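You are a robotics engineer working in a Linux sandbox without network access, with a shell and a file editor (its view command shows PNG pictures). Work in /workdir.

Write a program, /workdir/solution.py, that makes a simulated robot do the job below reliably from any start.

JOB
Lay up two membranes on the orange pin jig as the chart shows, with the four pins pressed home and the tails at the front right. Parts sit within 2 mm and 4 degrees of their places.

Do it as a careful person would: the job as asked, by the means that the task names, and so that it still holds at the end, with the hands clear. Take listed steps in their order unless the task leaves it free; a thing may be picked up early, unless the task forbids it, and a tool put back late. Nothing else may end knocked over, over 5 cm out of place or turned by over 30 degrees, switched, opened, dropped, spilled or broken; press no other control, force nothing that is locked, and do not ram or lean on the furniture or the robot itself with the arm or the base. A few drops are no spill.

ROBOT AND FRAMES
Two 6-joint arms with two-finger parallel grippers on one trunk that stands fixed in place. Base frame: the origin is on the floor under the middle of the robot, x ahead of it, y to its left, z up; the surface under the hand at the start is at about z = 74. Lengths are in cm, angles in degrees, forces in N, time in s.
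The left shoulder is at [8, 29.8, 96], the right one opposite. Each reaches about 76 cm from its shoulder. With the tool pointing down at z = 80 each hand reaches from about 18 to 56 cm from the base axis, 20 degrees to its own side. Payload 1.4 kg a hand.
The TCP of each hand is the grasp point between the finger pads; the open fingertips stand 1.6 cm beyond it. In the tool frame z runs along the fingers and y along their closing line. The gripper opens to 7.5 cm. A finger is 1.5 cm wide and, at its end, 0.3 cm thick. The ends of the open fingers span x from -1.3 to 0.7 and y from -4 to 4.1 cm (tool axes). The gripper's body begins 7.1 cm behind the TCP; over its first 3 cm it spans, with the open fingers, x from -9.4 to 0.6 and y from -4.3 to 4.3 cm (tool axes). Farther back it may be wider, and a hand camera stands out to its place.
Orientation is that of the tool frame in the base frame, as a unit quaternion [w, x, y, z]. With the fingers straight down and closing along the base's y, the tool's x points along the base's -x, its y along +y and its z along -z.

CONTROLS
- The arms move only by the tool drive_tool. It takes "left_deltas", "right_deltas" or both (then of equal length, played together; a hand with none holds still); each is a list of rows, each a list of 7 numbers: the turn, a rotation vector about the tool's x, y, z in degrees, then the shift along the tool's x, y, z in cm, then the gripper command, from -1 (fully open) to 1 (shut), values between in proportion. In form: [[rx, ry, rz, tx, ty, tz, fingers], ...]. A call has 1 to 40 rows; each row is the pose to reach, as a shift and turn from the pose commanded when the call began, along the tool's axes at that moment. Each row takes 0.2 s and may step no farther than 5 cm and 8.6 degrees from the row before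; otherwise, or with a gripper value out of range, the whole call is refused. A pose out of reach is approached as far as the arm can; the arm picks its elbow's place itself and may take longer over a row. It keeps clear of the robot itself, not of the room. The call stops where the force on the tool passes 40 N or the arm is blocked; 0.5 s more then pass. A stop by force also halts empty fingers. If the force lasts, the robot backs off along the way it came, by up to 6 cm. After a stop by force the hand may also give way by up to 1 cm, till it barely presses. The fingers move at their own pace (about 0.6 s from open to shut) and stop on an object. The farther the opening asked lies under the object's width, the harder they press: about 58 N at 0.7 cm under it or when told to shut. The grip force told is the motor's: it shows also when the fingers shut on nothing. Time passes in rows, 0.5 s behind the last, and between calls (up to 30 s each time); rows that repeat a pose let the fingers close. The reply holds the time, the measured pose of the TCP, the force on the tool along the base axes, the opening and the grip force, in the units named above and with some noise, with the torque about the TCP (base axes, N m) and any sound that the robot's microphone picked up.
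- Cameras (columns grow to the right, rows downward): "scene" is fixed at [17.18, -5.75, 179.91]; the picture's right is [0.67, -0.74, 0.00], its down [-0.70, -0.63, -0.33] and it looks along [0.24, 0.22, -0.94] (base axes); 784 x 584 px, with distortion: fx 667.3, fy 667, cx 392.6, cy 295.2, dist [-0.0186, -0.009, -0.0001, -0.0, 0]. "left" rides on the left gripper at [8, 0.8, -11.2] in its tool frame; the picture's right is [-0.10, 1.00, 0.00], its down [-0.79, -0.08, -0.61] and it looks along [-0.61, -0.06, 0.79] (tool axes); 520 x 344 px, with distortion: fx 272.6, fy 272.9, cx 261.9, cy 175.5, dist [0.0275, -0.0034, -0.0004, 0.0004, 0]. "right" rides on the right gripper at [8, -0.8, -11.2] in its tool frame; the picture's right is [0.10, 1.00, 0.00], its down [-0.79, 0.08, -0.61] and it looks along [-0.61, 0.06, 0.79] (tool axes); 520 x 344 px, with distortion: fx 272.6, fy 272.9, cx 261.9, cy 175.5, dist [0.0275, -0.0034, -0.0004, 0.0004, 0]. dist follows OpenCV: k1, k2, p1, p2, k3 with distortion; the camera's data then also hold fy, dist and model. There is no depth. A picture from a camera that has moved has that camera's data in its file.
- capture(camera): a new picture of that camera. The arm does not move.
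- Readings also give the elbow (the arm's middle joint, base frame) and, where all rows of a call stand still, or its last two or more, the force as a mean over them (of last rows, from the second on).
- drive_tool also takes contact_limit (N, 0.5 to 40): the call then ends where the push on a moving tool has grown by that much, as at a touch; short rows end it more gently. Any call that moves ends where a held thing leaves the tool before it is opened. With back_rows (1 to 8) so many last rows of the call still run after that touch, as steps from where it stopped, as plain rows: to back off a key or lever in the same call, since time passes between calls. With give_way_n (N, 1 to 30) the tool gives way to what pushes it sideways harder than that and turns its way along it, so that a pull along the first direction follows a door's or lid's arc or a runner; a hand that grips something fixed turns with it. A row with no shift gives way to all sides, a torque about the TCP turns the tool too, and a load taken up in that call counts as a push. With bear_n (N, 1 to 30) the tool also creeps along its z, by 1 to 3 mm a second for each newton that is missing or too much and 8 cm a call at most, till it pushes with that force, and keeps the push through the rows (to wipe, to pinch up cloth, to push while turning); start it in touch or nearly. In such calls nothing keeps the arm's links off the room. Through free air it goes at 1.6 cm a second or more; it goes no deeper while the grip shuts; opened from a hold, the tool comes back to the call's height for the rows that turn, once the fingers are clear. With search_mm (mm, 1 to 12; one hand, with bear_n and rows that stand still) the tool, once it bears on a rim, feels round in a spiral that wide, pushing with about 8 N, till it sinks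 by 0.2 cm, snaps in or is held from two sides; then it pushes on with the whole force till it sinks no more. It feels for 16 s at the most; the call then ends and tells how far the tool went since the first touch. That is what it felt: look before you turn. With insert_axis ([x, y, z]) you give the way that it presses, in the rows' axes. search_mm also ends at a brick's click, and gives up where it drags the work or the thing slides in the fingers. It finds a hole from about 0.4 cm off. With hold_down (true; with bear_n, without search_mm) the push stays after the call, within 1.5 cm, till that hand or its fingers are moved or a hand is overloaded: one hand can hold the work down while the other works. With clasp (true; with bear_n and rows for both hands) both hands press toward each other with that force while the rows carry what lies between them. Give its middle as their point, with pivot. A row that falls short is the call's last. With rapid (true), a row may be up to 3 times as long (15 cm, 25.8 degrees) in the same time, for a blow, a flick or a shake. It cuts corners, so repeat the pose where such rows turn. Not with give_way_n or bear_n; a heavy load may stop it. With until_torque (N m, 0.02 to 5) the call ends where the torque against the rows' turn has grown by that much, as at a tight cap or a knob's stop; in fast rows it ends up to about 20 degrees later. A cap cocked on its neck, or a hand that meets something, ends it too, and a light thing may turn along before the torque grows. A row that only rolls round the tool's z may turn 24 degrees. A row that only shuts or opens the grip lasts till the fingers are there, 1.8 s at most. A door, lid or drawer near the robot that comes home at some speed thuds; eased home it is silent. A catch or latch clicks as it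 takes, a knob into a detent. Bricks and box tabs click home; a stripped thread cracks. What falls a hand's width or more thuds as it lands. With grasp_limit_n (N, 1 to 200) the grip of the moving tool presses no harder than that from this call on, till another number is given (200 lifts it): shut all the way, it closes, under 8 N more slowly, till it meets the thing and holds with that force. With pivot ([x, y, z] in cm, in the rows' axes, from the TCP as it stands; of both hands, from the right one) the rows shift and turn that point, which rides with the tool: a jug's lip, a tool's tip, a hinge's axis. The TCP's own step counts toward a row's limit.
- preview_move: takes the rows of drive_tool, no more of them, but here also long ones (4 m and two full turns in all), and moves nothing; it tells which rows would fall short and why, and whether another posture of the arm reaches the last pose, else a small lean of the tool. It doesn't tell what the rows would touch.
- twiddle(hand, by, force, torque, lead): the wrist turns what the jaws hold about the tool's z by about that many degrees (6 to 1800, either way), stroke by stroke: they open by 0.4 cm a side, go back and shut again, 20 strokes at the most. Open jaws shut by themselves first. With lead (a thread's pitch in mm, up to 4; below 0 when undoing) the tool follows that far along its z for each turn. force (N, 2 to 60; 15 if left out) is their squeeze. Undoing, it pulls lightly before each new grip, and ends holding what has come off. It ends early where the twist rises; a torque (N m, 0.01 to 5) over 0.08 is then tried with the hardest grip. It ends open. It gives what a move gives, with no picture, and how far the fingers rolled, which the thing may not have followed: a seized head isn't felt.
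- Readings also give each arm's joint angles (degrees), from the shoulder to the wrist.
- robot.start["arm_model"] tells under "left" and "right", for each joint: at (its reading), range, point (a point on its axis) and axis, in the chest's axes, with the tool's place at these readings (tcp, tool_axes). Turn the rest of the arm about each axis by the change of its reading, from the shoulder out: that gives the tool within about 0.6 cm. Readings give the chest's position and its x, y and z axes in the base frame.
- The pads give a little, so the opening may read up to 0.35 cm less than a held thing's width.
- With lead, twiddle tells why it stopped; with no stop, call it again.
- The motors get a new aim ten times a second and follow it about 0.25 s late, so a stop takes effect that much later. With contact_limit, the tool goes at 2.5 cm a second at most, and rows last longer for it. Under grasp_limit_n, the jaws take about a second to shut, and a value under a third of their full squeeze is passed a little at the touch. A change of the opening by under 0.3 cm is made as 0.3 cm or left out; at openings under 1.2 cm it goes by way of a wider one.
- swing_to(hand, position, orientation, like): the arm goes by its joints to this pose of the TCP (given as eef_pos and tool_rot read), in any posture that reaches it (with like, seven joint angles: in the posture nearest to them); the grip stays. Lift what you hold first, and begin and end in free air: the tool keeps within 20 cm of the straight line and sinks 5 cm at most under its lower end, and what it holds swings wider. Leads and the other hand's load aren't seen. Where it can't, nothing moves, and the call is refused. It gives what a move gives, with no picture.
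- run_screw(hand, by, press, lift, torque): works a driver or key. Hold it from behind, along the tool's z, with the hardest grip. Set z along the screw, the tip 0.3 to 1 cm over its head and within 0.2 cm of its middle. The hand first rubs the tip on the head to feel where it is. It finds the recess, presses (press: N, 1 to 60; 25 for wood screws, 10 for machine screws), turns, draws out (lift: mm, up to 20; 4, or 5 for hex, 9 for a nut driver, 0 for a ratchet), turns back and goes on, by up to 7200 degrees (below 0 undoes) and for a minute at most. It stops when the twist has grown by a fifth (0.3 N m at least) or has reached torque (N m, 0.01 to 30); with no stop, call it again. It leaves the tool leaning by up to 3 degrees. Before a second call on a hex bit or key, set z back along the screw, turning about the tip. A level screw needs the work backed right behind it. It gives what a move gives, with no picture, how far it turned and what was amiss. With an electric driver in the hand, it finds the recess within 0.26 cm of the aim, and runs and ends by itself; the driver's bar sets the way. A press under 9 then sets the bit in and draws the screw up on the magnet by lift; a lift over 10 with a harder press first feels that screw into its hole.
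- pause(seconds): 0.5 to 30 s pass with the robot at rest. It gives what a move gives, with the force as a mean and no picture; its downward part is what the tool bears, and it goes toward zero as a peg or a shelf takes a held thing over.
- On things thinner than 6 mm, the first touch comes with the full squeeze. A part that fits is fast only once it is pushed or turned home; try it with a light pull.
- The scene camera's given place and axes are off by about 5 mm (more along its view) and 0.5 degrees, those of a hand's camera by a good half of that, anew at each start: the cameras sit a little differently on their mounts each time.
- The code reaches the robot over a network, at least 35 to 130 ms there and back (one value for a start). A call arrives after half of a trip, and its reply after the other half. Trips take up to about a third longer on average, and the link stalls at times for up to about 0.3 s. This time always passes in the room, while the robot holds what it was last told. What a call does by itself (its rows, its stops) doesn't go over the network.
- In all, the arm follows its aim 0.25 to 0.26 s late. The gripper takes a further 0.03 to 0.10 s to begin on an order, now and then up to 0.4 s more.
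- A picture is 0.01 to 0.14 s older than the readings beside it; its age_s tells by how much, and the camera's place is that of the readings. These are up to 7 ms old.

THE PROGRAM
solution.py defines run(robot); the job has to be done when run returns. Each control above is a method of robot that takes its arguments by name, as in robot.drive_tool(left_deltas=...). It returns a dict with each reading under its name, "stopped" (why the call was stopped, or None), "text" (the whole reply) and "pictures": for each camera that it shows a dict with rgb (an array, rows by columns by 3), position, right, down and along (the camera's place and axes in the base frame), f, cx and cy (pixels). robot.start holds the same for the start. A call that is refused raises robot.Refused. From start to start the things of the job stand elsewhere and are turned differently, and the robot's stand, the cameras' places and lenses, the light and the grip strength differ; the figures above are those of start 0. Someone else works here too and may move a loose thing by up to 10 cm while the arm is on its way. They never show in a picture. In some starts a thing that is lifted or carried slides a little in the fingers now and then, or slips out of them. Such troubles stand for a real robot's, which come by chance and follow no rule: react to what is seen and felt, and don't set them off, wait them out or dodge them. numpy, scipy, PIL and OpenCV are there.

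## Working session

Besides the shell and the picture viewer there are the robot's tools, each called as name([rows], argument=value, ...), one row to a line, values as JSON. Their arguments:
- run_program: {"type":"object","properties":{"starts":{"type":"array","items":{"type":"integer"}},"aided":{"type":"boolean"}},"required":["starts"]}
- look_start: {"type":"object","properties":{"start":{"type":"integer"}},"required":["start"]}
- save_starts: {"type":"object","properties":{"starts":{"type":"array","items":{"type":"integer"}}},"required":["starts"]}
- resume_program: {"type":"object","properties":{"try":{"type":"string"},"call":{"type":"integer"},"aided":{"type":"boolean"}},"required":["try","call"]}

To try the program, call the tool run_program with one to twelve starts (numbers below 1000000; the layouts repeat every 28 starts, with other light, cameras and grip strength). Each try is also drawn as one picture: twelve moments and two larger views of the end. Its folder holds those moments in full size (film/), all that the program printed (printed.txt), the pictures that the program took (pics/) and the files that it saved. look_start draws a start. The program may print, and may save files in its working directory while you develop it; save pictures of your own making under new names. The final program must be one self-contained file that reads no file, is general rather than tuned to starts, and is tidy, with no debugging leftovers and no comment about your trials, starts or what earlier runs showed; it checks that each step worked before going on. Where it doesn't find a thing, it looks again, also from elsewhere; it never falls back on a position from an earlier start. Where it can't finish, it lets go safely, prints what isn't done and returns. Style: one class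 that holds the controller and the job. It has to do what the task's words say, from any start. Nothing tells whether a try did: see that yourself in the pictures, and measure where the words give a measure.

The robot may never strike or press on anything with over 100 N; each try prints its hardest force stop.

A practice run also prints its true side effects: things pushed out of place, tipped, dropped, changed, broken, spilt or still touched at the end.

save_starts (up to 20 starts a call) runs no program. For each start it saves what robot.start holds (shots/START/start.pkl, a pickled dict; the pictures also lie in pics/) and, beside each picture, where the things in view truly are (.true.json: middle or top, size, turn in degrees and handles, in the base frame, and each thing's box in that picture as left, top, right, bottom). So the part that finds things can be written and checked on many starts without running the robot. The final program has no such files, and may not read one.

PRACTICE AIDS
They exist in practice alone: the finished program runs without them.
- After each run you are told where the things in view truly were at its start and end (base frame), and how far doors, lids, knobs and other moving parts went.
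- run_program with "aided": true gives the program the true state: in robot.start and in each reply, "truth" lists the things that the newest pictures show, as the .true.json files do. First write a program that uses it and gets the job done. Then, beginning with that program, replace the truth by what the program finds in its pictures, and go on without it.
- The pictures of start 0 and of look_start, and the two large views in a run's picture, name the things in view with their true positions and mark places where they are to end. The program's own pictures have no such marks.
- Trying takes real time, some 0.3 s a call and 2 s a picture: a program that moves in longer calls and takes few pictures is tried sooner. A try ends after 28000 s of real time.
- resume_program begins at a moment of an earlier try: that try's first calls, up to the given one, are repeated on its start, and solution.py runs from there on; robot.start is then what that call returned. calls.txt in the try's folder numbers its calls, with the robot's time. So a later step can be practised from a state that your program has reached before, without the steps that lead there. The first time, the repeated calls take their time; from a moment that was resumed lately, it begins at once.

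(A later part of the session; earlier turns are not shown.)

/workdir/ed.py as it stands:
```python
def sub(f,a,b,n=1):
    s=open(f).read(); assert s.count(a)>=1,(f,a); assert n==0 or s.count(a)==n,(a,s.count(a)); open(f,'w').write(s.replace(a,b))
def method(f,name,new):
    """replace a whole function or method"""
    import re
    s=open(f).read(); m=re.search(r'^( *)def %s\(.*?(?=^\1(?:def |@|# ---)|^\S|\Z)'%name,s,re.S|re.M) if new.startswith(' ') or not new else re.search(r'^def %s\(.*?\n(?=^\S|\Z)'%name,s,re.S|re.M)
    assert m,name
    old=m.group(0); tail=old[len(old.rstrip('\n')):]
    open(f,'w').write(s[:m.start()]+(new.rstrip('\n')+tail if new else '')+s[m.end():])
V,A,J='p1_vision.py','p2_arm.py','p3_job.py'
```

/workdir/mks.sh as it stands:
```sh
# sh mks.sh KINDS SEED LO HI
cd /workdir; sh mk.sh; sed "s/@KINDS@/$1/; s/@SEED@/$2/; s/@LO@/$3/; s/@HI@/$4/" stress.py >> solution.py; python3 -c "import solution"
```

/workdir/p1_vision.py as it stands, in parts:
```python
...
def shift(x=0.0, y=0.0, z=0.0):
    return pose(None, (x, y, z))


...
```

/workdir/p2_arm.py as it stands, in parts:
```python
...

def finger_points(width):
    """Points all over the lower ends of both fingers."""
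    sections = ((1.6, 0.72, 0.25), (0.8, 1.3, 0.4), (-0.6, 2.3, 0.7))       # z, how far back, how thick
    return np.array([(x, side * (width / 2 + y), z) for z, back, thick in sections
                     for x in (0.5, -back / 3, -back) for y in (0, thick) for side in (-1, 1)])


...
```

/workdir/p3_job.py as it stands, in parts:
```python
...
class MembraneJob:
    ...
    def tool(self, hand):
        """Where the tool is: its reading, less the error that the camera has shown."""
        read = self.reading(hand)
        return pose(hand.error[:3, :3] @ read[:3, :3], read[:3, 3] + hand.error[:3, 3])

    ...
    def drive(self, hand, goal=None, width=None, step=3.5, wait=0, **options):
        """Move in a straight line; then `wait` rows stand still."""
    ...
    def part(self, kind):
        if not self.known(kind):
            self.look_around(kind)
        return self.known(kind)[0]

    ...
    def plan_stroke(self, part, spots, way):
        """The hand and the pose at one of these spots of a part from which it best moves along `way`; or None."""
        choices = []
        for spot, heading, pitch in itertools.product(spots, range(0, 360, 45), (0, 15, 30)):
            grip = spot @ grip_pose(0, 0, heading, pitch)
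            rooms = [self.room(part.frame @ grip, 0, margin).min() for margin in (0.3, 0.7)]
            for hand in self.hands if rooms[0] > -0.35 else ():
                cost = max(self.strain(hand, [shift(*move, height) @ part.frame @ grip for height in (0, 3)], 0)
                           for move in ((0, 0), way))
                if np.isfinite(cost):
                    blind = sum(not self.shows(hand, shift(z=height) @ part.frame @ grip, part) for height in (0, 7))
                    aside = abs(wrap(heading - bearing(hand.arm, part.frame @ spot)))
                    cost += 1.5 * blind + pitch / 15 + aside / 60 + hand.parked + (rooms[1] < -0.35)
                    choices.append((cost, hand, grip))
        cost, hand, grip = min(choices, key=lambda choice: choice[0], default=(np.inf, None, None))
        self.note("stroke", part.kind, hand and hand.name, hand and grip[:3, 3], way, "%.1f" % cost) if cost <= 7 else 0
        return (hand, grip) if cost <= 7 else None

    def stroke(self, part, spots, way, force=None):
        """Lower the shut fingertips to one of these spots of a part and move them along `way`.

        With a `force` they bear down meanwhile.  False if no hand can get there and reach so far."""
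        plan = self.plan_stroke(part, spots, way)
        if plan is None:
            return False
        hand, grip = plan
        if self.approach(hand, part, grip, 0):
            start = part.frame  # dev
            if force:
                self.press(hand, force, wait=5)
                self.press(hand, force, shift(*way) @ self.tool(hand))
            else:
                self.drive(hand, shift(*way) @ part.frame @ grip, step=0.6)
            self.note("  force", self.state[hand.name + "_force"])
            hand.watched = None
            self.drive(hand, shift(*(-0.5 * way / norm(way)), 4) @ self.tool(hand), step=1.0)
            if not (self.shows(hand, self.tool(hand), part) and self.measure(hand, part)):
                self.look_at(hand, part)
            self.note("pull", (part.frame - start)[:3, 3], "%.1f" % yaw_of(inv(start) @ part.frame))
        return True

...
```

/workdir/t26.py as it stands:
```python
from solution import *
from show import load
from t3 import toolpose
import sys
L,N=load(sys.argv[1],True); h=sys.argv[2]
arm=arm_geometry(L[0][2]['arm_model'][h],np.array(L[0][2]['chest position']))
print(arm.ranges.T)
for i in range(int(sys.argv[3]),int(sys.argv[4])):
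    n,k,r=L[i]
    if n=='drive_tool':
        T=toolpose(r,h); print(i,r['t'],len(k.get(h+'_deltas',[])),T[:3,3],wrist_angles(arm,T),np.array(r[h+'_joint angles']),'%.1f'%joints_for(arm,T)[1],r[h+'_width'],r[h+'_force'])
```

```bash
cd /workdir && awk '$1>=160 && $1<=176 || $2>=160 && $2<=176 && $1=="#"' runs/043_start30/out.txt | cut -c1-250; python3 t26.py 43_53 right 210 216; python3 t26.py 43_30 left 165 176;  python3 t26.py 43_30 right 165 176; python3 show.py 43_53 2 1.0 213 216; grep -h pressed runs/04[0-3]_start*/out.txt | grep True | tr -d '[]' | awk '{print $NF}' | sort -n | awk '{a[NR]=$1} END{print NR,a[1],a[int(NR/10)],a[int(NR/2)],a[int(NR*.9)],a[NR-2],a[NR-1],a[NR]}'
```

```text
160 measure left jig fit 0.98 n 381 [1.   1.   0.93 0.  ] tilt 0.0 d [-0.   -0.   -0.04] moved [ 0.18 -0.08  0.  ] 0.2 at [53.09  1.76 75.2 ] 100
162 measure left jig fit 0.98 n 375 [0.98 0.99 0.96 0.  ] tilt 0.1 d [0. 0. 0.] moved [-0.02 -0.02  0.  ] 0.1 at [53.12  1.75 75.2 ] 100
164 measure left jig fit 0.98 n 370 [0.98 1.   0.96 0.  ] tilt 0.1 d [ 0.    0.   -0.06] moved [-0.    0.01  0.  ] 0.0 at [53.11  1.74 75.2 ] 100
166 measure left jig fit 0.99 n 372 [0.98 1.   0.97 0.  ] tilt 0.0 d [-0.  0.  0.] moved [ 0.   -0.01  0.  ] 0.0 at [53.13  1.75 75.2 ] 100
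168 measure left jig fit 0.98 n 370 [0.98 0.99 0.95 0.  ] tilt 0.0 d [ 0.   -0.   -0.05] moved [-0.04 -0.05  0.  ] 0.0 at [53.18  1.71 75.2 ] 100
168 over bush [0. 0.] [0.04 0.   0.25]
170 measure left jig fit 0.98 n 369 [0.98 1.   0.94 0.  ] tilt 0.1 d [0.   0.   0.11] moved [0.06 0.13 0.  ] -0.1 at [53.04  1.75 75.2 ] 100
170 pecked [-0.01 -0.06  0.08] [-0.1, -0.7, 2.0]
172 measure left jig fit 0.98 n 369 [1.   0.99 0.96 0.  ] tilt 0.1 d [0.   0.   0.04] moved [-0.05 -0.02  0.  ] -0.0 at [53.07  1.71 75.2 ] 100
172 pecked [ 0.05  0.11 -0.27] [-2.2, 0.1, 3.8]
   # 173 drive_tool ['the left tool went since the first touch: [0.04, 0.0, -0.49]', 'heard: snap', 'stopped in row 10 (left hand): it sank and bears again, or is held from two sides; the commanded pose is now the measured one']
174 measure left jig fit 0.98 n 354 [0.98 1.   0.94 0.  ] tilt 0.2 d [ 0.    0.   -0.01] moved [-0.03  0.05  0.  ] -0.1 at [53.02  1.66 75.2 ] 100
174 pressed True [ 0.04  0.11 -0.94]
176 block plan left [-0.75  0.    0.71] 3.034890654614928
[[-148.  -88.    2.  -88.    2. -118.]
 [ 173.  118.  175.   88.  178.  118.]]
210 287.6 6 [ 44.43 -10.88  77.58] [26.88 25.99 -2.64  5.94] [ 26.8  35.2   0.  109.3   9.4  92.5   5.9] 58.6 0.0 [-2.6, -2.5, 2.1]
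212 289.1 3 [ 44.5  -10.66  75.08] [26.81 26.43 -2.02  6.46] [ 26.8  38.9   0.  110.3   4.3  92.    6.4] 59.7 0.0 [0.0, 0.1, 2.7]
214 295.2 21 [45.79 -9.59 75.56] [ 30.51   5.99 -10.91   7.31] [ 30.5  55.8   0.   74.   44.2 100.9   7.2] 23.8 0.0 [-1.1, -1.9, 4.3]
215 296.9 5 [46.29 -9.15 79.18] [30.11  9.45 -9.41  7.39] [30.  50.3  0.  75.4 44.9 99.3  7.3] 24.9 0.0 [4.9, 4.1, -1.3]
[[-148.  -88.    2.  -88.    2. -118.]
 [ 173.  118.  175.   88.  178.  118.]]
165 211.3 2 [54.04  9.23 78.31] [-24.42  19.8    3.36   0.09] [24.5 57.7  0.  63.8 38.7 93.4 -0.1] 16.2 0.65 [-2.0, 0.7, -1.8]
167 212.5 2 [53.96  9.27 78.38] [-24.44  19.53   3.43   0.05] [24.5 57.6  0.  63.8 39.  93.4 -0.1] 16.1 0.65 [-4.9, 3.0, -0.4]
169 214.2 4 [53.9   9.28 78.1 ] [-24.46  19.53   3.42   0.14] [24.5 57.9  0.  64.  38.6 93.4 -0.1] 16.5 0.65 [-0.1, -0.7, 2.0]
171 215.6 3 [53.76  9.26 77.71] [-24.49  19.33   3.27   0.08] [24.5 58.1  0.  64.5 38.1 93.3  0. ] 16.7 0.65 [-2.2, 0.1, 3.8]
173 224.1 10 [53.76  9.21 77.06] [-24.4   18.48   2.83   0.05] [24.5 59.5  0.  63.2 38.7 92.9 -0.1] 15.7 0.65 [-0.8, 0.4, 1.7]
175 225.8 3 [53.77  9.   77.07] [-24.44  18.93   2.38  -0.17] [24.5 59.3  0.  63.5 38.3 92.3  0.1] 16.0 2.54 [-3.4, 1.0, 3.4]
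[[-148.  -88.    2.  -88.    2. -118.]
 [ 173.  118.  175.   88.  178.  118.]]
165 211.3 0 [ 25.68 -45.62  97.37] [-30.46  -3.78  -3.46 -33.9 ] [-30.5   6.4   0.  100.4  77.1  93.5 -33.9] 11.0 7.5 [-0.5, -0.9, 0.1]
167 212.5 0 [ 25.68 -45.62  97.37] [-30.46  -3.78  -3.46 -33.9 ] [-30.5   6.4   0.  100.4  77.1  93.5 -33.9] 11.0 7.5 [-0.6, 0.2, 0.1]
169 214.2 0 [ 25.68 -45.62  97.37] [-30.46  -3.78  -3.46 -33.9 ] [-30.5   6.4   0.  100.4  77.1  93.5 -33.9] 11.0 7.5 [-0.4, 0.8, -1.1]
171 215.6 0 [ 25.68 -45.62  97.37] [-30.46  -3.78  -3.46 -33.9 ] [-30.5   6.4   0.  100.4  77.1  93.5 -33.9] 11.0 7.5 [-0.1, -0.2, 0.7]
173 224.1 0 [ 25.71 -45.62  97.37] [-30.43  -3.78  -3.46 -33.87] [-30.5   6.4   0.  100.4  77.   93.5 -33.9] 10.9 7.5 [-0.5, 0.1, -0.3]
175 225.8 0 [ 25.7  -45.62  97.37] [-30.44  -3.78  -3.46 -33.88] [-30.5   6.4   0.  100.4  77.   93.5 -33.9] 11.0 7.5 [-0.6, -0.1, -0.5]
76 -1.13 -1.08 -1.05 -1. -0.95 -0.95 -0.94
```

View /workdir/pics/a.png

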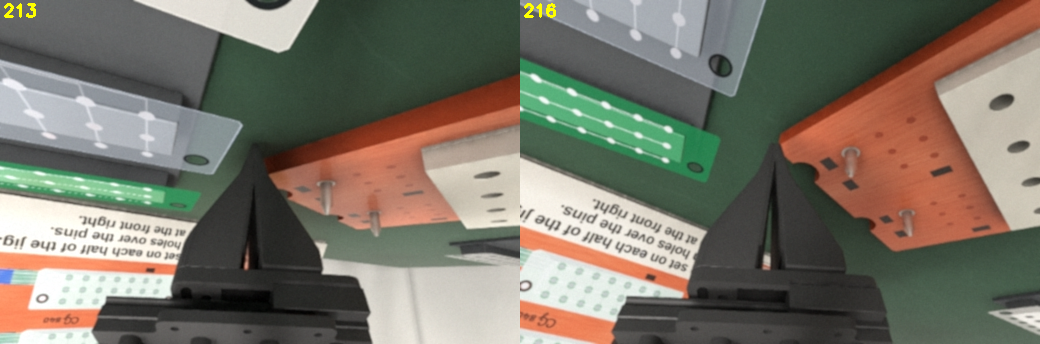

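```bash
cd /workdir && sed -n 172,176p runs/043_start30/calls.txt | cut -c1-200; cat > solution.py <<'EOF'
import numpy as np
from scipy.spatial.transform import Rotation
def run(robot):
    r=robot.start
    def pins(r):
        T=r.get('truth'); T=T['things'] if isinstance(T,dict) else T or []
        return [t['foot_top_z'] for t in T if t['name']=='register pin']
    for f in (28,28,34):
        w,x,y,z=r['left_tool_rot']; down=Rotation.from_quat([x,y,z,w]).as_matrix().T@[0,0,-1]
        r=robot.drive_tool(left_deltas=[[0,0,0,0,0,0,1]]*10,bear_n=f,insert_axis=down.tolist())
        print(f,r['left_eef_pos'],r['left_force'],r['stopped'],pins(r),pins(robot.capture(camera='left')))
EOF
```

```text
172 215.6 s capture
173 224.1 s drive_tool
174 224.2 s capture
175 225.8 s drive_tool
176 227.0 s drive_tool
```

resume_program(try="043_start30", call=173, aided=true)

```text
start 30: the program crashed; ended at 229 s after 5 calls; force stops 0; side effects: lu jig is still touched; lu pin3 is still touched; picture: runs/044_start30/film.png
truly, at the start (base frame, cm): pin jig middle [52.9, 2.2, 74.6], turned 103.0 degrees; clear keypad film middle [37.5, 29.6, 76.0], turned -83.0 degrees; green keypad film middle [46.4, 30.6, 76.0], turned -83.0 degrees; white spacer film middle [55.2, 33.6, 76.0], turned -83.0 degrees; white spacer film middle [33.4, -27.0, 76.0], turned -83.0 degrees; clear keypad film middle [42.6, -27.8, 76.0], turned -83.0 degrees; green keypad film middle [51.5, -26.7, 76.0], turned -83.0 degrees; register pin middle [32.2, 10.4, 75.7], turned -82.0 degrees; register pin middle [32.7, 7.1, 75.7], turned -82.0 degrees; register pin middle [33.2, 3.7, 75.7], turned -82.0 degrees; register pin middle [36.8, -9.1, 75.5], turned -173.0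 degrees; pin block middle [32.9, 5.4, 74.6], turned -82.0 degrees; film rest middle [42.3, -25.9, 75.0], turned -83.0 degrees; film rest middle [46.2, 32.5, 75.0], turned -83.0 degrees
truly, at the end (base frame, cm): pin jig middle [52.9, 2.2, 74.6], turned 103.0 degrees; clear keypad film middle [37.5, 29.6, 76.0], turned -83.0 degrees; white spacer film middle [33.4, -27.0, 76.0], turned -83.0 degrees; clear keypad film middle [42.6, -27.8, 76.0], turned -83.0 degrees; green keypad film middle [51.5, -26.7, 76.0], turned -83.0 degrees; register pin middle [57.7, -6.0, 75.7], turned -74.0 degrees; register pin middle [46.1, 7.5, 75.7], turned -113.0 degrees; register pin middle [49.6, -7.9, 75.7], turned -61.0 degrees; register pin middle [54.3, 9.4, 75.8], turned -146.0 degrees; pin block middle [32.9, 5.5, 74.6], turned -82.0 degrees; film rest middle [46.2, 32.5, 75.0], turned -83.0 degrees; lay-up chart middle [76.6, 1.2, 87.3], turned -88.0 degrees; film rest middle [42.3, -25.9, 75.0], turned -83.0 degrees
truly, parts that move: door lever turns from 0 (shut) to 40 (open) degrees: -0 at the start, -0 to -0 on the way, -0 at the end
28 [53.64, 9.28, 76.61] [-4.8, 1.3, 29.2] None [[74.2, 77.2], [74.2, 77.2], [74.2, 77.2], [74.3, 77.3]] [[74.2, 77.2], [74.2, 77.2], [74.2, 77.2], [74.3, 77.3]]
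28 [53.64, 9.28, 76.61] [-4.2, 1.0, 28.6] None [[74.2, 77.2], [74.2, 77.2], [74.2, 77.2], [74.3, 77.3]] [[74.2, 77.2], [74.2, 77.2], [74.2, 77.2], [74.3, 77.3]]
Traceback (most recent call last):
  File "solution.py", line 10, in run
    r=robot.drive_tool(left_deltas=[[0,0,0,0,0,0,1]]*10,bear_n=f,insert_axis=down.tolist())
Refused: 34 is not a number from 1 to 30
```

```bash
cd /workdir && cat > e64.py <<'EOF'
from ed import *
sub(J,'''                    cost += 1.5 * blind + pitch / 15 + aside / 60 + hand.parked + (rooms[1] < -0.35)
''','''                    cost += blind + pitch / 15 + aside / 60 + hand.parked + (rooms[1] < -0.35)
                    cost += 3 * digging(part.frame @ grip, way)
''')
sub(J,'''                self.drive(hand, shift(*way) @ part.frame @ grip, step=0.6)
''','''                lift = 2 * digging(self.tool(hand), way)
                self.drive(hand, shift(*way, lift) @ part.frame @ grip, step=0.6, contact_limit=22)
''')
sub(A,'''def finger_points(width):''','''def digging(tool, way):
    """How far the fingers point along the level direction `way`; pushed so, they tend to dig into the table."""
    return max(0.0, tool[:2, 2] @ way / norm(way))


def finger_points(width):''')
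EOF
python3 e64.py; sh mk.sh; (python3 t43.py 0 12 > /tmp/a.txt &  python3 t43.py 20 32 > /tmp/b.txt; wait); cat /tmp/a.txt /tmp/b.txt | tr -d '[]' | awk '/strokes/{n++; s+=$4; if ($6<-98||$6>-82||$NF>2||$7*$7+$8*$8>22) print} END{print n,s/n}'; sh mks.sh LAYERS 0 3 19; mkdir -p old7; cp p1_vision.py p2_arm.py p3_job.py old7/
```

```text
48 13.25
```

run_program(starts=[3,27,21,53,6,19], aided=true)

```text
start 3: the program ran to its end; ended at 574 s after 403 calls; force stops 0; side effects: none; picture: runs/045_start3/film.png
truly, at the start (base frame, cm): pin jig middle [43.5, 9.0, 74.6], turned -90.0 degrees; clear keypad film middle [29.4, 36.8, 76.0], turned -89.0 degrees; green keypad film middle [38.4, 36.9, 76.0], turned -89.0 degrees; white spacer film middle [47.4, 39.0, 76.0], turned -89.0 degrees; white spacer film middle [36.1, -18.6, 76.0], turned -103.0 degrees; clear keypad film middle [44.4, -22.5, 76.0], turned -103.0 degrees; green keypad film middle [53.2, -24.6, 76.0], turned -103.0 degrees; register pin middle [29.2, 17.0, 75.7], turned -87.0 degrees; register pin middle [29.3, 13.6, 75.7], turned -87.0 degrees; register pin middle [29.5, 10.2, 75.7], turned -87.0 degrees; register pin middle [29.7, 6.8, 75.7], turned -87.0 degrees; pin block middle [29.4, 11.9, 74.6], turned -87.0 degrees; film rest middle [38.4, 38.8, 75.0], turned -89.0 degrees; film rest middle [44.9, -20.7, 75.0], turned -103.0 degrees; lay-up chart middle [71.7, 17.2, 87.3], turned -87.0 degrees; digital scale middle [59.8, -75.0, 96.9], turned -90.0 degrees
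truly, at the end (base frame, cm): pin jig middle [42.3, 5.6, 74.6], turned -91.0 degrees; clear keypad film middle [46.5, 4.8, 75.4], turned -91.0 degrees; green keypad film middle [46.4, 4.8, 75.2], turned -91.0 degrees; white spacer film middle [38.0, 6.9, 75.3], turned -91.0 degrees; white spacer film middle [46.6, 6.7, 75.3], turned -91.0 degrees; clear keypad film middle [38.1, 5.0, 75.4], turned -91.0 degrees; green keypad film middle [38.1, 5.0, 75.2], turned -91.0 degrees; register pin middle [39.3, -1.1, 75.7], turned -82.0 degrees; register pin middle [47.9, 14.6, 75.7], turned -67.0 degrees; register pin middle [47.7, -1.2, 75.7], turned -78.0 degrees; register pin middle [39.5, 14.7, 75.7], turned -63.0 degrees; film rest middle [38.4, 38.8, 75.0], turned -89.0 degrees; film rest middle [44.8, -20.6, 75.0], turned -103.0 degrees; pin block middle [29.3, 11.9, 74.6], turned -87.0 degrees; door lever middle [3.9, 77.2, 102.1], turned to -0.0 degrees (shut 0.0, open 40.0)
truly, parts that move: door lever turns from 0 (shut) to 40 (open) degrees: -0 at the start, -0 to -0 on the way, -0 at the end

start 27: the program ran to its end; ended at 578 s after 380 calls; force stops 0; side effects: none; picture: runs/045_start27/film.png
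truly, at the start (base frame, cm): pin jig middle [48.5, 14.0, 74.6], turned -90.0 degrees; clear keypad film middle [38.8, 47.9, 76.0], turned -126.0 degrees; green keypad film middle [46.1, 42.5, 76.0], turned -126.0 degrees; white spacer film middle [54.4, 38.7, 76.0], turned -126.0 degrees; white spacer film middle [41.2, -18.4, 76.0], turned -81.0 degrees; clear keypad film middle [50.4, -18.9, 76.0], turned -81.0 degrees; green keypad film middle [59.3, -17.5, 76.0], turned -81.0 degrees; register pin middle [34.8, 12.1, 75.7], turned -107.0 degrees; register pin middle [33.8, 8.8, 75.7], turned -107.0 degrees; register pin middle [32.8, 5.6, 75.7], turned -107.0 degrees; register pin middle [31.8, 2.3, 75.7], turned -107.0 degrees; pin block middle [33.3, 7.2, 74.6], turned -107.0 degrees; film rest middle [47.2, 44.1, 75.0], turned -126.0 degrees; film rest middle [50.1, -17.0, 75.0], turned -81.0 degrees; lay-up chart middle [74.2, 17.2, 87.3], turned -89.0 degrees
truly, at the end (base frame, cm): pin jig middle [48.5, 14.0, 74.6], turned -90.0 degrees; clear keypad film middle [51.9, 13.0, 76.3], turned -90.0 degrees; green keypad film middle [52.7, 13.3, 75.2], turned -90.0 degrees; white spacer film middle [52.7, 15.2, 75.3], turned -90.0 degrees; white spacer film middle [44.4, 15.1, 75.3], turned -90.0 degrees; clear keypad film middle [44.3, 13.3, 75.4], turned -90.0 degrees; green keypad film middle [44.3, 13.3, 75.2], turned -90.0 degrees; register pin middle [54.0, 23.1, 75.7], turned -91.0 degrees; register pin middle [54.0, 7.3, 75.7], turned -108.0 degrees; register pin middle [45.6, 23.1, 75.7], turned -88.0 degrees; register pin middle [45.6, 7.3, 75.7], turned -119.0 degrees; film rest middle [47.2, 44.1, 75.0], turned -126.0 degrees; door lever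 middle [8.9, 82.2, 102.1], turned to -0.0 degrees (shut 0.0, open 40.0); film rest middle [47.6, -17.7, 75.0], turned -81.0 degrees
truly, parts that move: door lever turns from 0 (shut) to 40 (open) degrees: -0 at the start, -0 to -0 on the way, -0 at the end

start 21: the program ran to its end; ended at 541 s after 404 calls; force stops 0; side effects: none; picture: runs/045_start21/film.png
truly, at the start (base frame, cm): pin jig middle [53.5, 19.0, 74.6], turned -90.0 degrees; clear keypad film middle [43.9, 47.8, 76.0], turned -73.0 degrees; green keypad film middle [52.6, 50.4, 76.0], turned -73.0 degrees; white spacer film middle [60.7, 54.8, 76.0], turned -73.0 degrees; white spacer film middle [48.7, -11.5, 76.0], turned -94.0 degrees; clear keypad film middle [57.5, -14.1, 76.0], turned -94.0 degrees; green keypad film middle [66.5, -14.8, 76.0], turned -94.0 degrees; register pin middle [38.1, 15.4, 75.7], turned -86.0 degrees; register pin middle [38.3, 12.0, 75.7], turned -86.0 degrees; register pin middle [38.5, 8.6, 75.7], turned -86.0 degrees; register pin middle [38.8, 5.2, 75.7], turned -86.0 degrees; pin block middle [38.4, 10.3, 74.6], turned -86.0 degrees; film rest middle [52.0, 52.2, 75.0], turned -73.0 degrees
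truly, at the end (base frame, cm): pin jig middle [51.7, 15.0, 74.6], turned -88.0 degrees; clear keypad film middle [55.9, 14.4, 75.4], turned -88.0 degrees; green keypad film middle [55.9, 14.4, 75.2], turned -88.0 degrees; white spacer film middle [55.8, 16.3, 75.3], turned -88.0 degrees; white spacer film middle [47.5, 16.1, 75.3], turned -88.0 degrees; clear keypad film middle [47.5, 14.2, 75.4], turned -88.0 degrees; green keypad film middle [47.5, 14.2, 75.2], turned -89.0 degrees; register pin middle [56.9, 24.2, 75.7], turned -94.0 degrees; register pin middle [57.3, 8.4, 75.7], turned -104.0 degrees; register pin middle [48.5, 24.0, 75.7], turned -87.0 degrees; register pin middle [49.0, 8.2, 75.7], turned -98.0 degrees; film rest middle [48.6, 50.4, 75.0], turned -73.0 degrees; pin block middle [38.4, 10.9, 74.6], turned -86.0 degrees
truly, parts that move: door lever turns from 0 (shut) to 40 (open) degrees: -0 at the start, -0 to -0 on the way, -0 at the end

start 53: the program ran to its end; ended at 1312 s after 843 calls; force stops 0; side effects: none; picture: runs/045_start53/film.png
truly, at the start (base frame, cm): pin jig middle [47.1, 5.0, 74.6], turned 92.0 degrees; clear keypad film middle [34.7, 33.6, 76.0], turned -89.0 degrees; green keypad film middle [43.7, 33.7, 76.0], turned -89.0 degrees; white spacer film middle [52.7, 35.7, 76.0], turned -89.0 degrees; white spacer film middle [35.6, -22.4, 76.0], turned -82.0 degrees; clear keypad film middle [44.8, -23.0, 76.0], turned -82.0 degrees; green keypad film middle [53.7, -21.7, 76.0], turned -82.0 degrees; register pin middle [34.0, 9.5, 75.5], turned -38.0 degrees; register pin middle [33.2, 0.4, 75.7], turned -86.0 degrees; register pin middle [33.4, -3.0, 75.7], turned -86.0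 degrees; register pin middle [33.7, -6.4, 75.7], turned -86.0 degrees; pin block middle [33.3, -1.3, 74.6], turned -86.0 degrees; film rest middle [44.6, -21.1, 75.0], turned -82.0 degrees; film rest middle [43.7, 35.6, 75.0], turned -89.0 degrees
truly, at the end (base frame, cm): pin jig middle [46.7, 5.8, 74.6], turned -86.0 degrees; clear keypad film middle [47.0, 18.0, 75.3], turned -76.0 degrees; green keypad film middle [50.9, 5.4, 75.2], turned -87.0 degrees; white spacer film middle [42.4, 6.8, 75.4], turned -86.0 degrees; white spacer film middle [50.8, 7.2, 75.3], turned -87.0 degrees; clear keypad film middle [44.8, -23.0, 76.0], turned -82.0 degrees; green keypad film middle [42.5, 4.8, 75.2], turned -86.0 degrees; register pin middle [44.2, -1.1, 75.7], turned 157.0 degrees; register pin middle [52.6, -0.5, 75.7], turned 16.0 degrees; register pin middle [43.3, 14.7, 75.7], turned 128.0 degrees; register pin middle [51.6, 15.2, 75.7], turned 122.0 degrees; film rest middle [43.7, 35.6, 75.0], turned -89.0 degrees; door lever middle [8.9, 72.2, 102.1], turned to -0.0 degrees (shut 0.0, open 40.0); film rest middle [44.6, -21.1, 75.0], turned -82.0 degrees
truly, parts that move: door lever turns from 0 (shut) to 40 (open) degrees: -0 at the start, -0 to -0 on the way, -0 at the end
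Not finished: a clear film could not be laid

start 6: the program ran to its end; ended at 288 s after 187 calls; force stops 0; side effects: none; picture: runs/045_start6/film.png
truly, at the start (base frame, cm): pin jig middle [43.5, 14.0, 74.6], turned -90.0 degrees; clear keypad film middle [33.2, 44.3, 76.0], turned -89.0 degrees; green keypad film middle [42.2, 44.5, 76.0], turned -89.0 degrees; white spacer film middle [51.1, 46.5, 76.0], turned -89.0 degrees; white spacer film middle [34.5, -20.9, 76.0], turned -64.0 degrees; clear keypad film middle [43.4, -18.7, 76.0], turned -64.0 degrees; green keypad film middle [51.5, -14.8, 76.0], turned -64.0 degrees; register pin middle [28.5, 17.7, 75.7], turned -98.0 degrees; register pin middle [28.0, 14.3, 75.7], turned -98.0 degrees; register pin middle [27.6, 10.9, 75.7], turned -98.0 degrees; register pin middle [27.1, 7.5, 75.7], turned -98.0 degrees; pin block middle [27.8, 12.6, 74.6], turned -98.0 degrees; film rest middle [42.6, -17.0, 75.0], turned -64.0 degrees; film rest middle [42.2, 46.4, 75.0], turned -89.0 degrees; lay-up chart middle [70.8, 15.6, 87.3], turned -91.0 degrees
truly, at the end (base frame, cm): pin jig middle [41.4, 11.1, 74.6], turned -88.0 degrees; clear keypad film middle [33.2, 44.3, 76.0], turned -89.0 degrees; green keypad film middle [45.7, 10.6, 75.2], turned -88.0 degrees; white spacer film middle [51.2, 46.5, 76.0], turned -89.0 degrees; white spacer film middle [34.5, -20.9, 76.0], turned -64.0 degrees; clear keypad film middle [43.4, -18.7, 76.0], turned -64.0 degrees; green keypad film middle [47.1, -16.0, 74.5], turned -65.0 degrees; register pin middle [46.7, 20.3, 75.7], turned -60.0 degrees; register pin middle [47.1, 4.5, 75.7], turned -72.0 degrees; register pin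 middle [38.3, 20.1, 75.7], turned -49.0 degrees; register pin middle [38.7, 4.3, 75.7], turned -65.0 degrees; film rest middle [42.2, 46.4, 75.0], turned -89.0 degrees; pin block middle [27.8, 12.6, 74.6], turned -98.0 degrees; film rest middle [42.6, -17.0, 75.0], turned -64.0 degrees; digital scale middle [59.8, -70.0, 96.9], turned -90.0 degrees
truly, parts that move: door lever turns from 0 (shut) to 40 (open) degrees: -0 at the start, -0 to -0 on the way, -0 at the end
Not finished: a green film could not be laid

start 19: the program ran to its end; ended at 532 s after 407 calls; force stops 0; side effects: none; picture: runs/045_start19/film.png
truly, at the start (base frame, cm): pin jig middle [48.5, 9.0, 74.6], turned -90.0 degrees; clear keypad film middle [41.1, 38.2, 76.0], turned -80.0 degrees; green keypad film middle [49.9, 39.8, 76.0], turned -80.0 degrees; white spacer film middle [58.5, 43.3, 76.0], turned -80.0 degrees; white spacer film middle [41.1, -21.7, 76.0], turned -91.0 degrees; clear keypad film middle [50.1, -23.7, 76.0], turned -91.0 degrees; green keypad film middle [59.1, -23.8, 76.0], turned -91.0 degrees; register pin middle [32.5, 18.6, 75.7], turned -84.0 degrees; register pin middle [32.9, 15.3, 75.7], turned -84.0 degrees; register pin middle [33.3, 11.9, 75.7], turned -84.0 degrees; register pin middle [33.6, 8.5, 75.7], turned -84.0 degrees; pin block middle [33.1, 13.6, 74.6], turned -84.0 degrees; film rest middle [49.6, 41.7, 75.0], turned -80.0 degrees; film rest middle [50.1, -21.8, 75.0], turned -91.0 degrees; lay-up chart middle [75.9, 9.2, 87.3], turned -92.0 degrees
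truly, at the end (base frame, cm): pin jig middle [48.5, 9.0, 74.6], turned -90.0 degrees; clear keypad film middle [41.2, 41.7, 76.0], turned -76.0 degrees; green keypad film middle [52.8, 8.3, 75.2], turned -90.0 degrees; white spacer film middle [53.7, 47.7, 74.5], turned -76.0 degrees; white spacer film middle [52.7, 10.1, 75.3], turned -90.0 degrees; clear keypad film middle [46.9, -24.2, 76.0], turned -92.0 degrees; green keypad film middle [44.3, 8.3, 75.2], turned -90.0 degrees; register pin middle [54.0, 18.1, 75.7], turned -106.0 degrees; register pin middle [54.0, 2.3, 75.7], turned -116.0 degrees; register pin middle [45.6, 18.1, 75.7], turned -95.0 degrees; register pin middle [45.6, 2.3, 75.7], turned -110.0 degrees; film rest middle [49.4, 45.7, 75.0], turned -76.0 degrees; pin block middle [33.1, 14.0, 74.6], turned -84.0 degrees; film rest middle [47.7, -22.3, 75.0], turned -91.0 degrees
Not finished: a white film could not be laid
```

```bash
cd /workdir; python3 chk.py 45 | cut -c1-420; grep -E "laid\?| laid |dropped" runs/045_start27/out.txt | tail -12 | cut -c1-200; python3 show.py 45_27 2 1.5 377
```

```text
045_start3 401 cpu 111 pecks 3 plans 11 7:oor 8:oor 152:dropped-green 153:slipped-green 175:dropped-green 176:slipped-green 179:mf 181:mf 224:dropped-white 225:slipped-white 254:ease-jig 309:dropped-white 310:slipped-white 326:dropped-clear 327:slipped-clear 371:dropped-clear 372:slipped-clear
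045_start6 184 cpu 68 pecks 4 plans 2 139:dropped-green 140:slipped-green 159:dropped-green 160:slipped-green 163:ease-jig Not finished: a green film could not be laid
045_start19 405 cpu 55 pecks 7 plans 17 128:dropped-green 129:slipped-green 153:ease-rest 178:dropped-green 179:slipped-green 196:dropped-white 197:slipped-white 234:dropped-white 235:slipped-white 238:slide 249:slide 266:FORCE 268:FORCE 278:FORCE 280:FORCE 284:slide 315:FORCE 317:FORCE 327:FORCE 329:FORCE 339:FORCE 341:FORCE 351:FORCE 353:FORCE 363:FORCE 365:FORCE 375:FORCE 377:FORCE 387:FORCE 389:FORCE
045_start21 402 cpu 76 pecks 4 plans 9 115:ease-rest 145:dropped-green 146:slipped-green 149:ease-rest 164:ease-rest 175:ease-jig 271:dropped-white 272:slipped-white 275:ease-rest 308:dropped-white 309:slipped-white 353:dropped-clear 354:slipped-clear 374:dropped-clear 375:slipped-clear
045_start27 378 cpu 113 pecks 6 plans 10 154:dropped-green 155:slipped-green 185:ease-rest 220:dropped-green 221:slipped-green 238:dropped-white 239:slipped-white 282:dropped-white 283:slipped-white 300:dropped-clear 301:slipped-clear 304:notlaid 321:empty 328:notlaid 345:dropped-clear 346:slipped-clear
045_start53 841 cpu 197 pecks 13 plans 16 59:empty 75:slipped-pin 80:examine-fallen 80:lying 105:examine-fallen 105:lying 235:examine-pin 496:dropped-green 497:slipped-green 513:dropped-white 514:slipped-white 537:dropped-white 538:slipped-white 553:dropped-clear 554:slipped-clear 567:empty 574:notlaid 577:notlaid 590:slipped-clear 593:notlaid 596:notlaid 612:mf 616:mf 620:mf 633:notlaid 636:notlaid 649:slipped-clear
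328 laid clear fit 0.00 None []
331   laid? 0 0 (np.float64(0.75), 93, array([0.91, 0.66, 0.75, 0.  ]), array([ 0.23, -0.16,  0.17]), np.True_, np.False_)
331   laid? 1.9 0 (np.float64(0.3), -146, array([0.38, 0.29, 0.  , 0.  ]), array([ 0.16, -0.05,  1.82]), np.True_, np.False_)
331   laid? 0 1.9 (np.float64(0.38), -75, array([0.36, 0.33, 0.81, 0.  ]), array([0.33, 0.03, 1.72]), np.True_, np.True_)
331   laid? 1.9 1.9 (np.float64(0.34), -125, array([0.36, 0.37, 0.  , 0.  ]), array([0.21, 2.01, 2.06]), np.True_, np.True_)
331 laid clear fit 0.75 [ 0.23 -0.16  0.17] 
345 dropped clear [47.9  -5.52 79.51]
378   laid? 0 0 (np.float64(0.68), 42, array([0.98, 0.53, 0.5 , 0.  ]), array([ 0.31, -0.09,  0.63]), np.True_, np.False_)
378   laid? 1.9 0 (np.float64(0.62), 26, array([0.98, 0.36, 0.75, 0.  ]), array([0.34, 0.05, 0.84]), np.True_, np.False_)
378   laid? 0 1.9 (np.float64(0.42), -64, array([0.48, 0.38, 0.38, 0.  ]), array([0.46, 0.07, 1.64]), np.True_, np.True_)
378   laid? 1.9 1.9 (np.float64(0.31), -109, array([0.56, 0.17, 0.25, 0.  ]), array([0.55, 2.41, 2.94]), np.True_, np.True_)
378 laid clear fit 0.68 [ 0.31 -0.09  0.63] 
```

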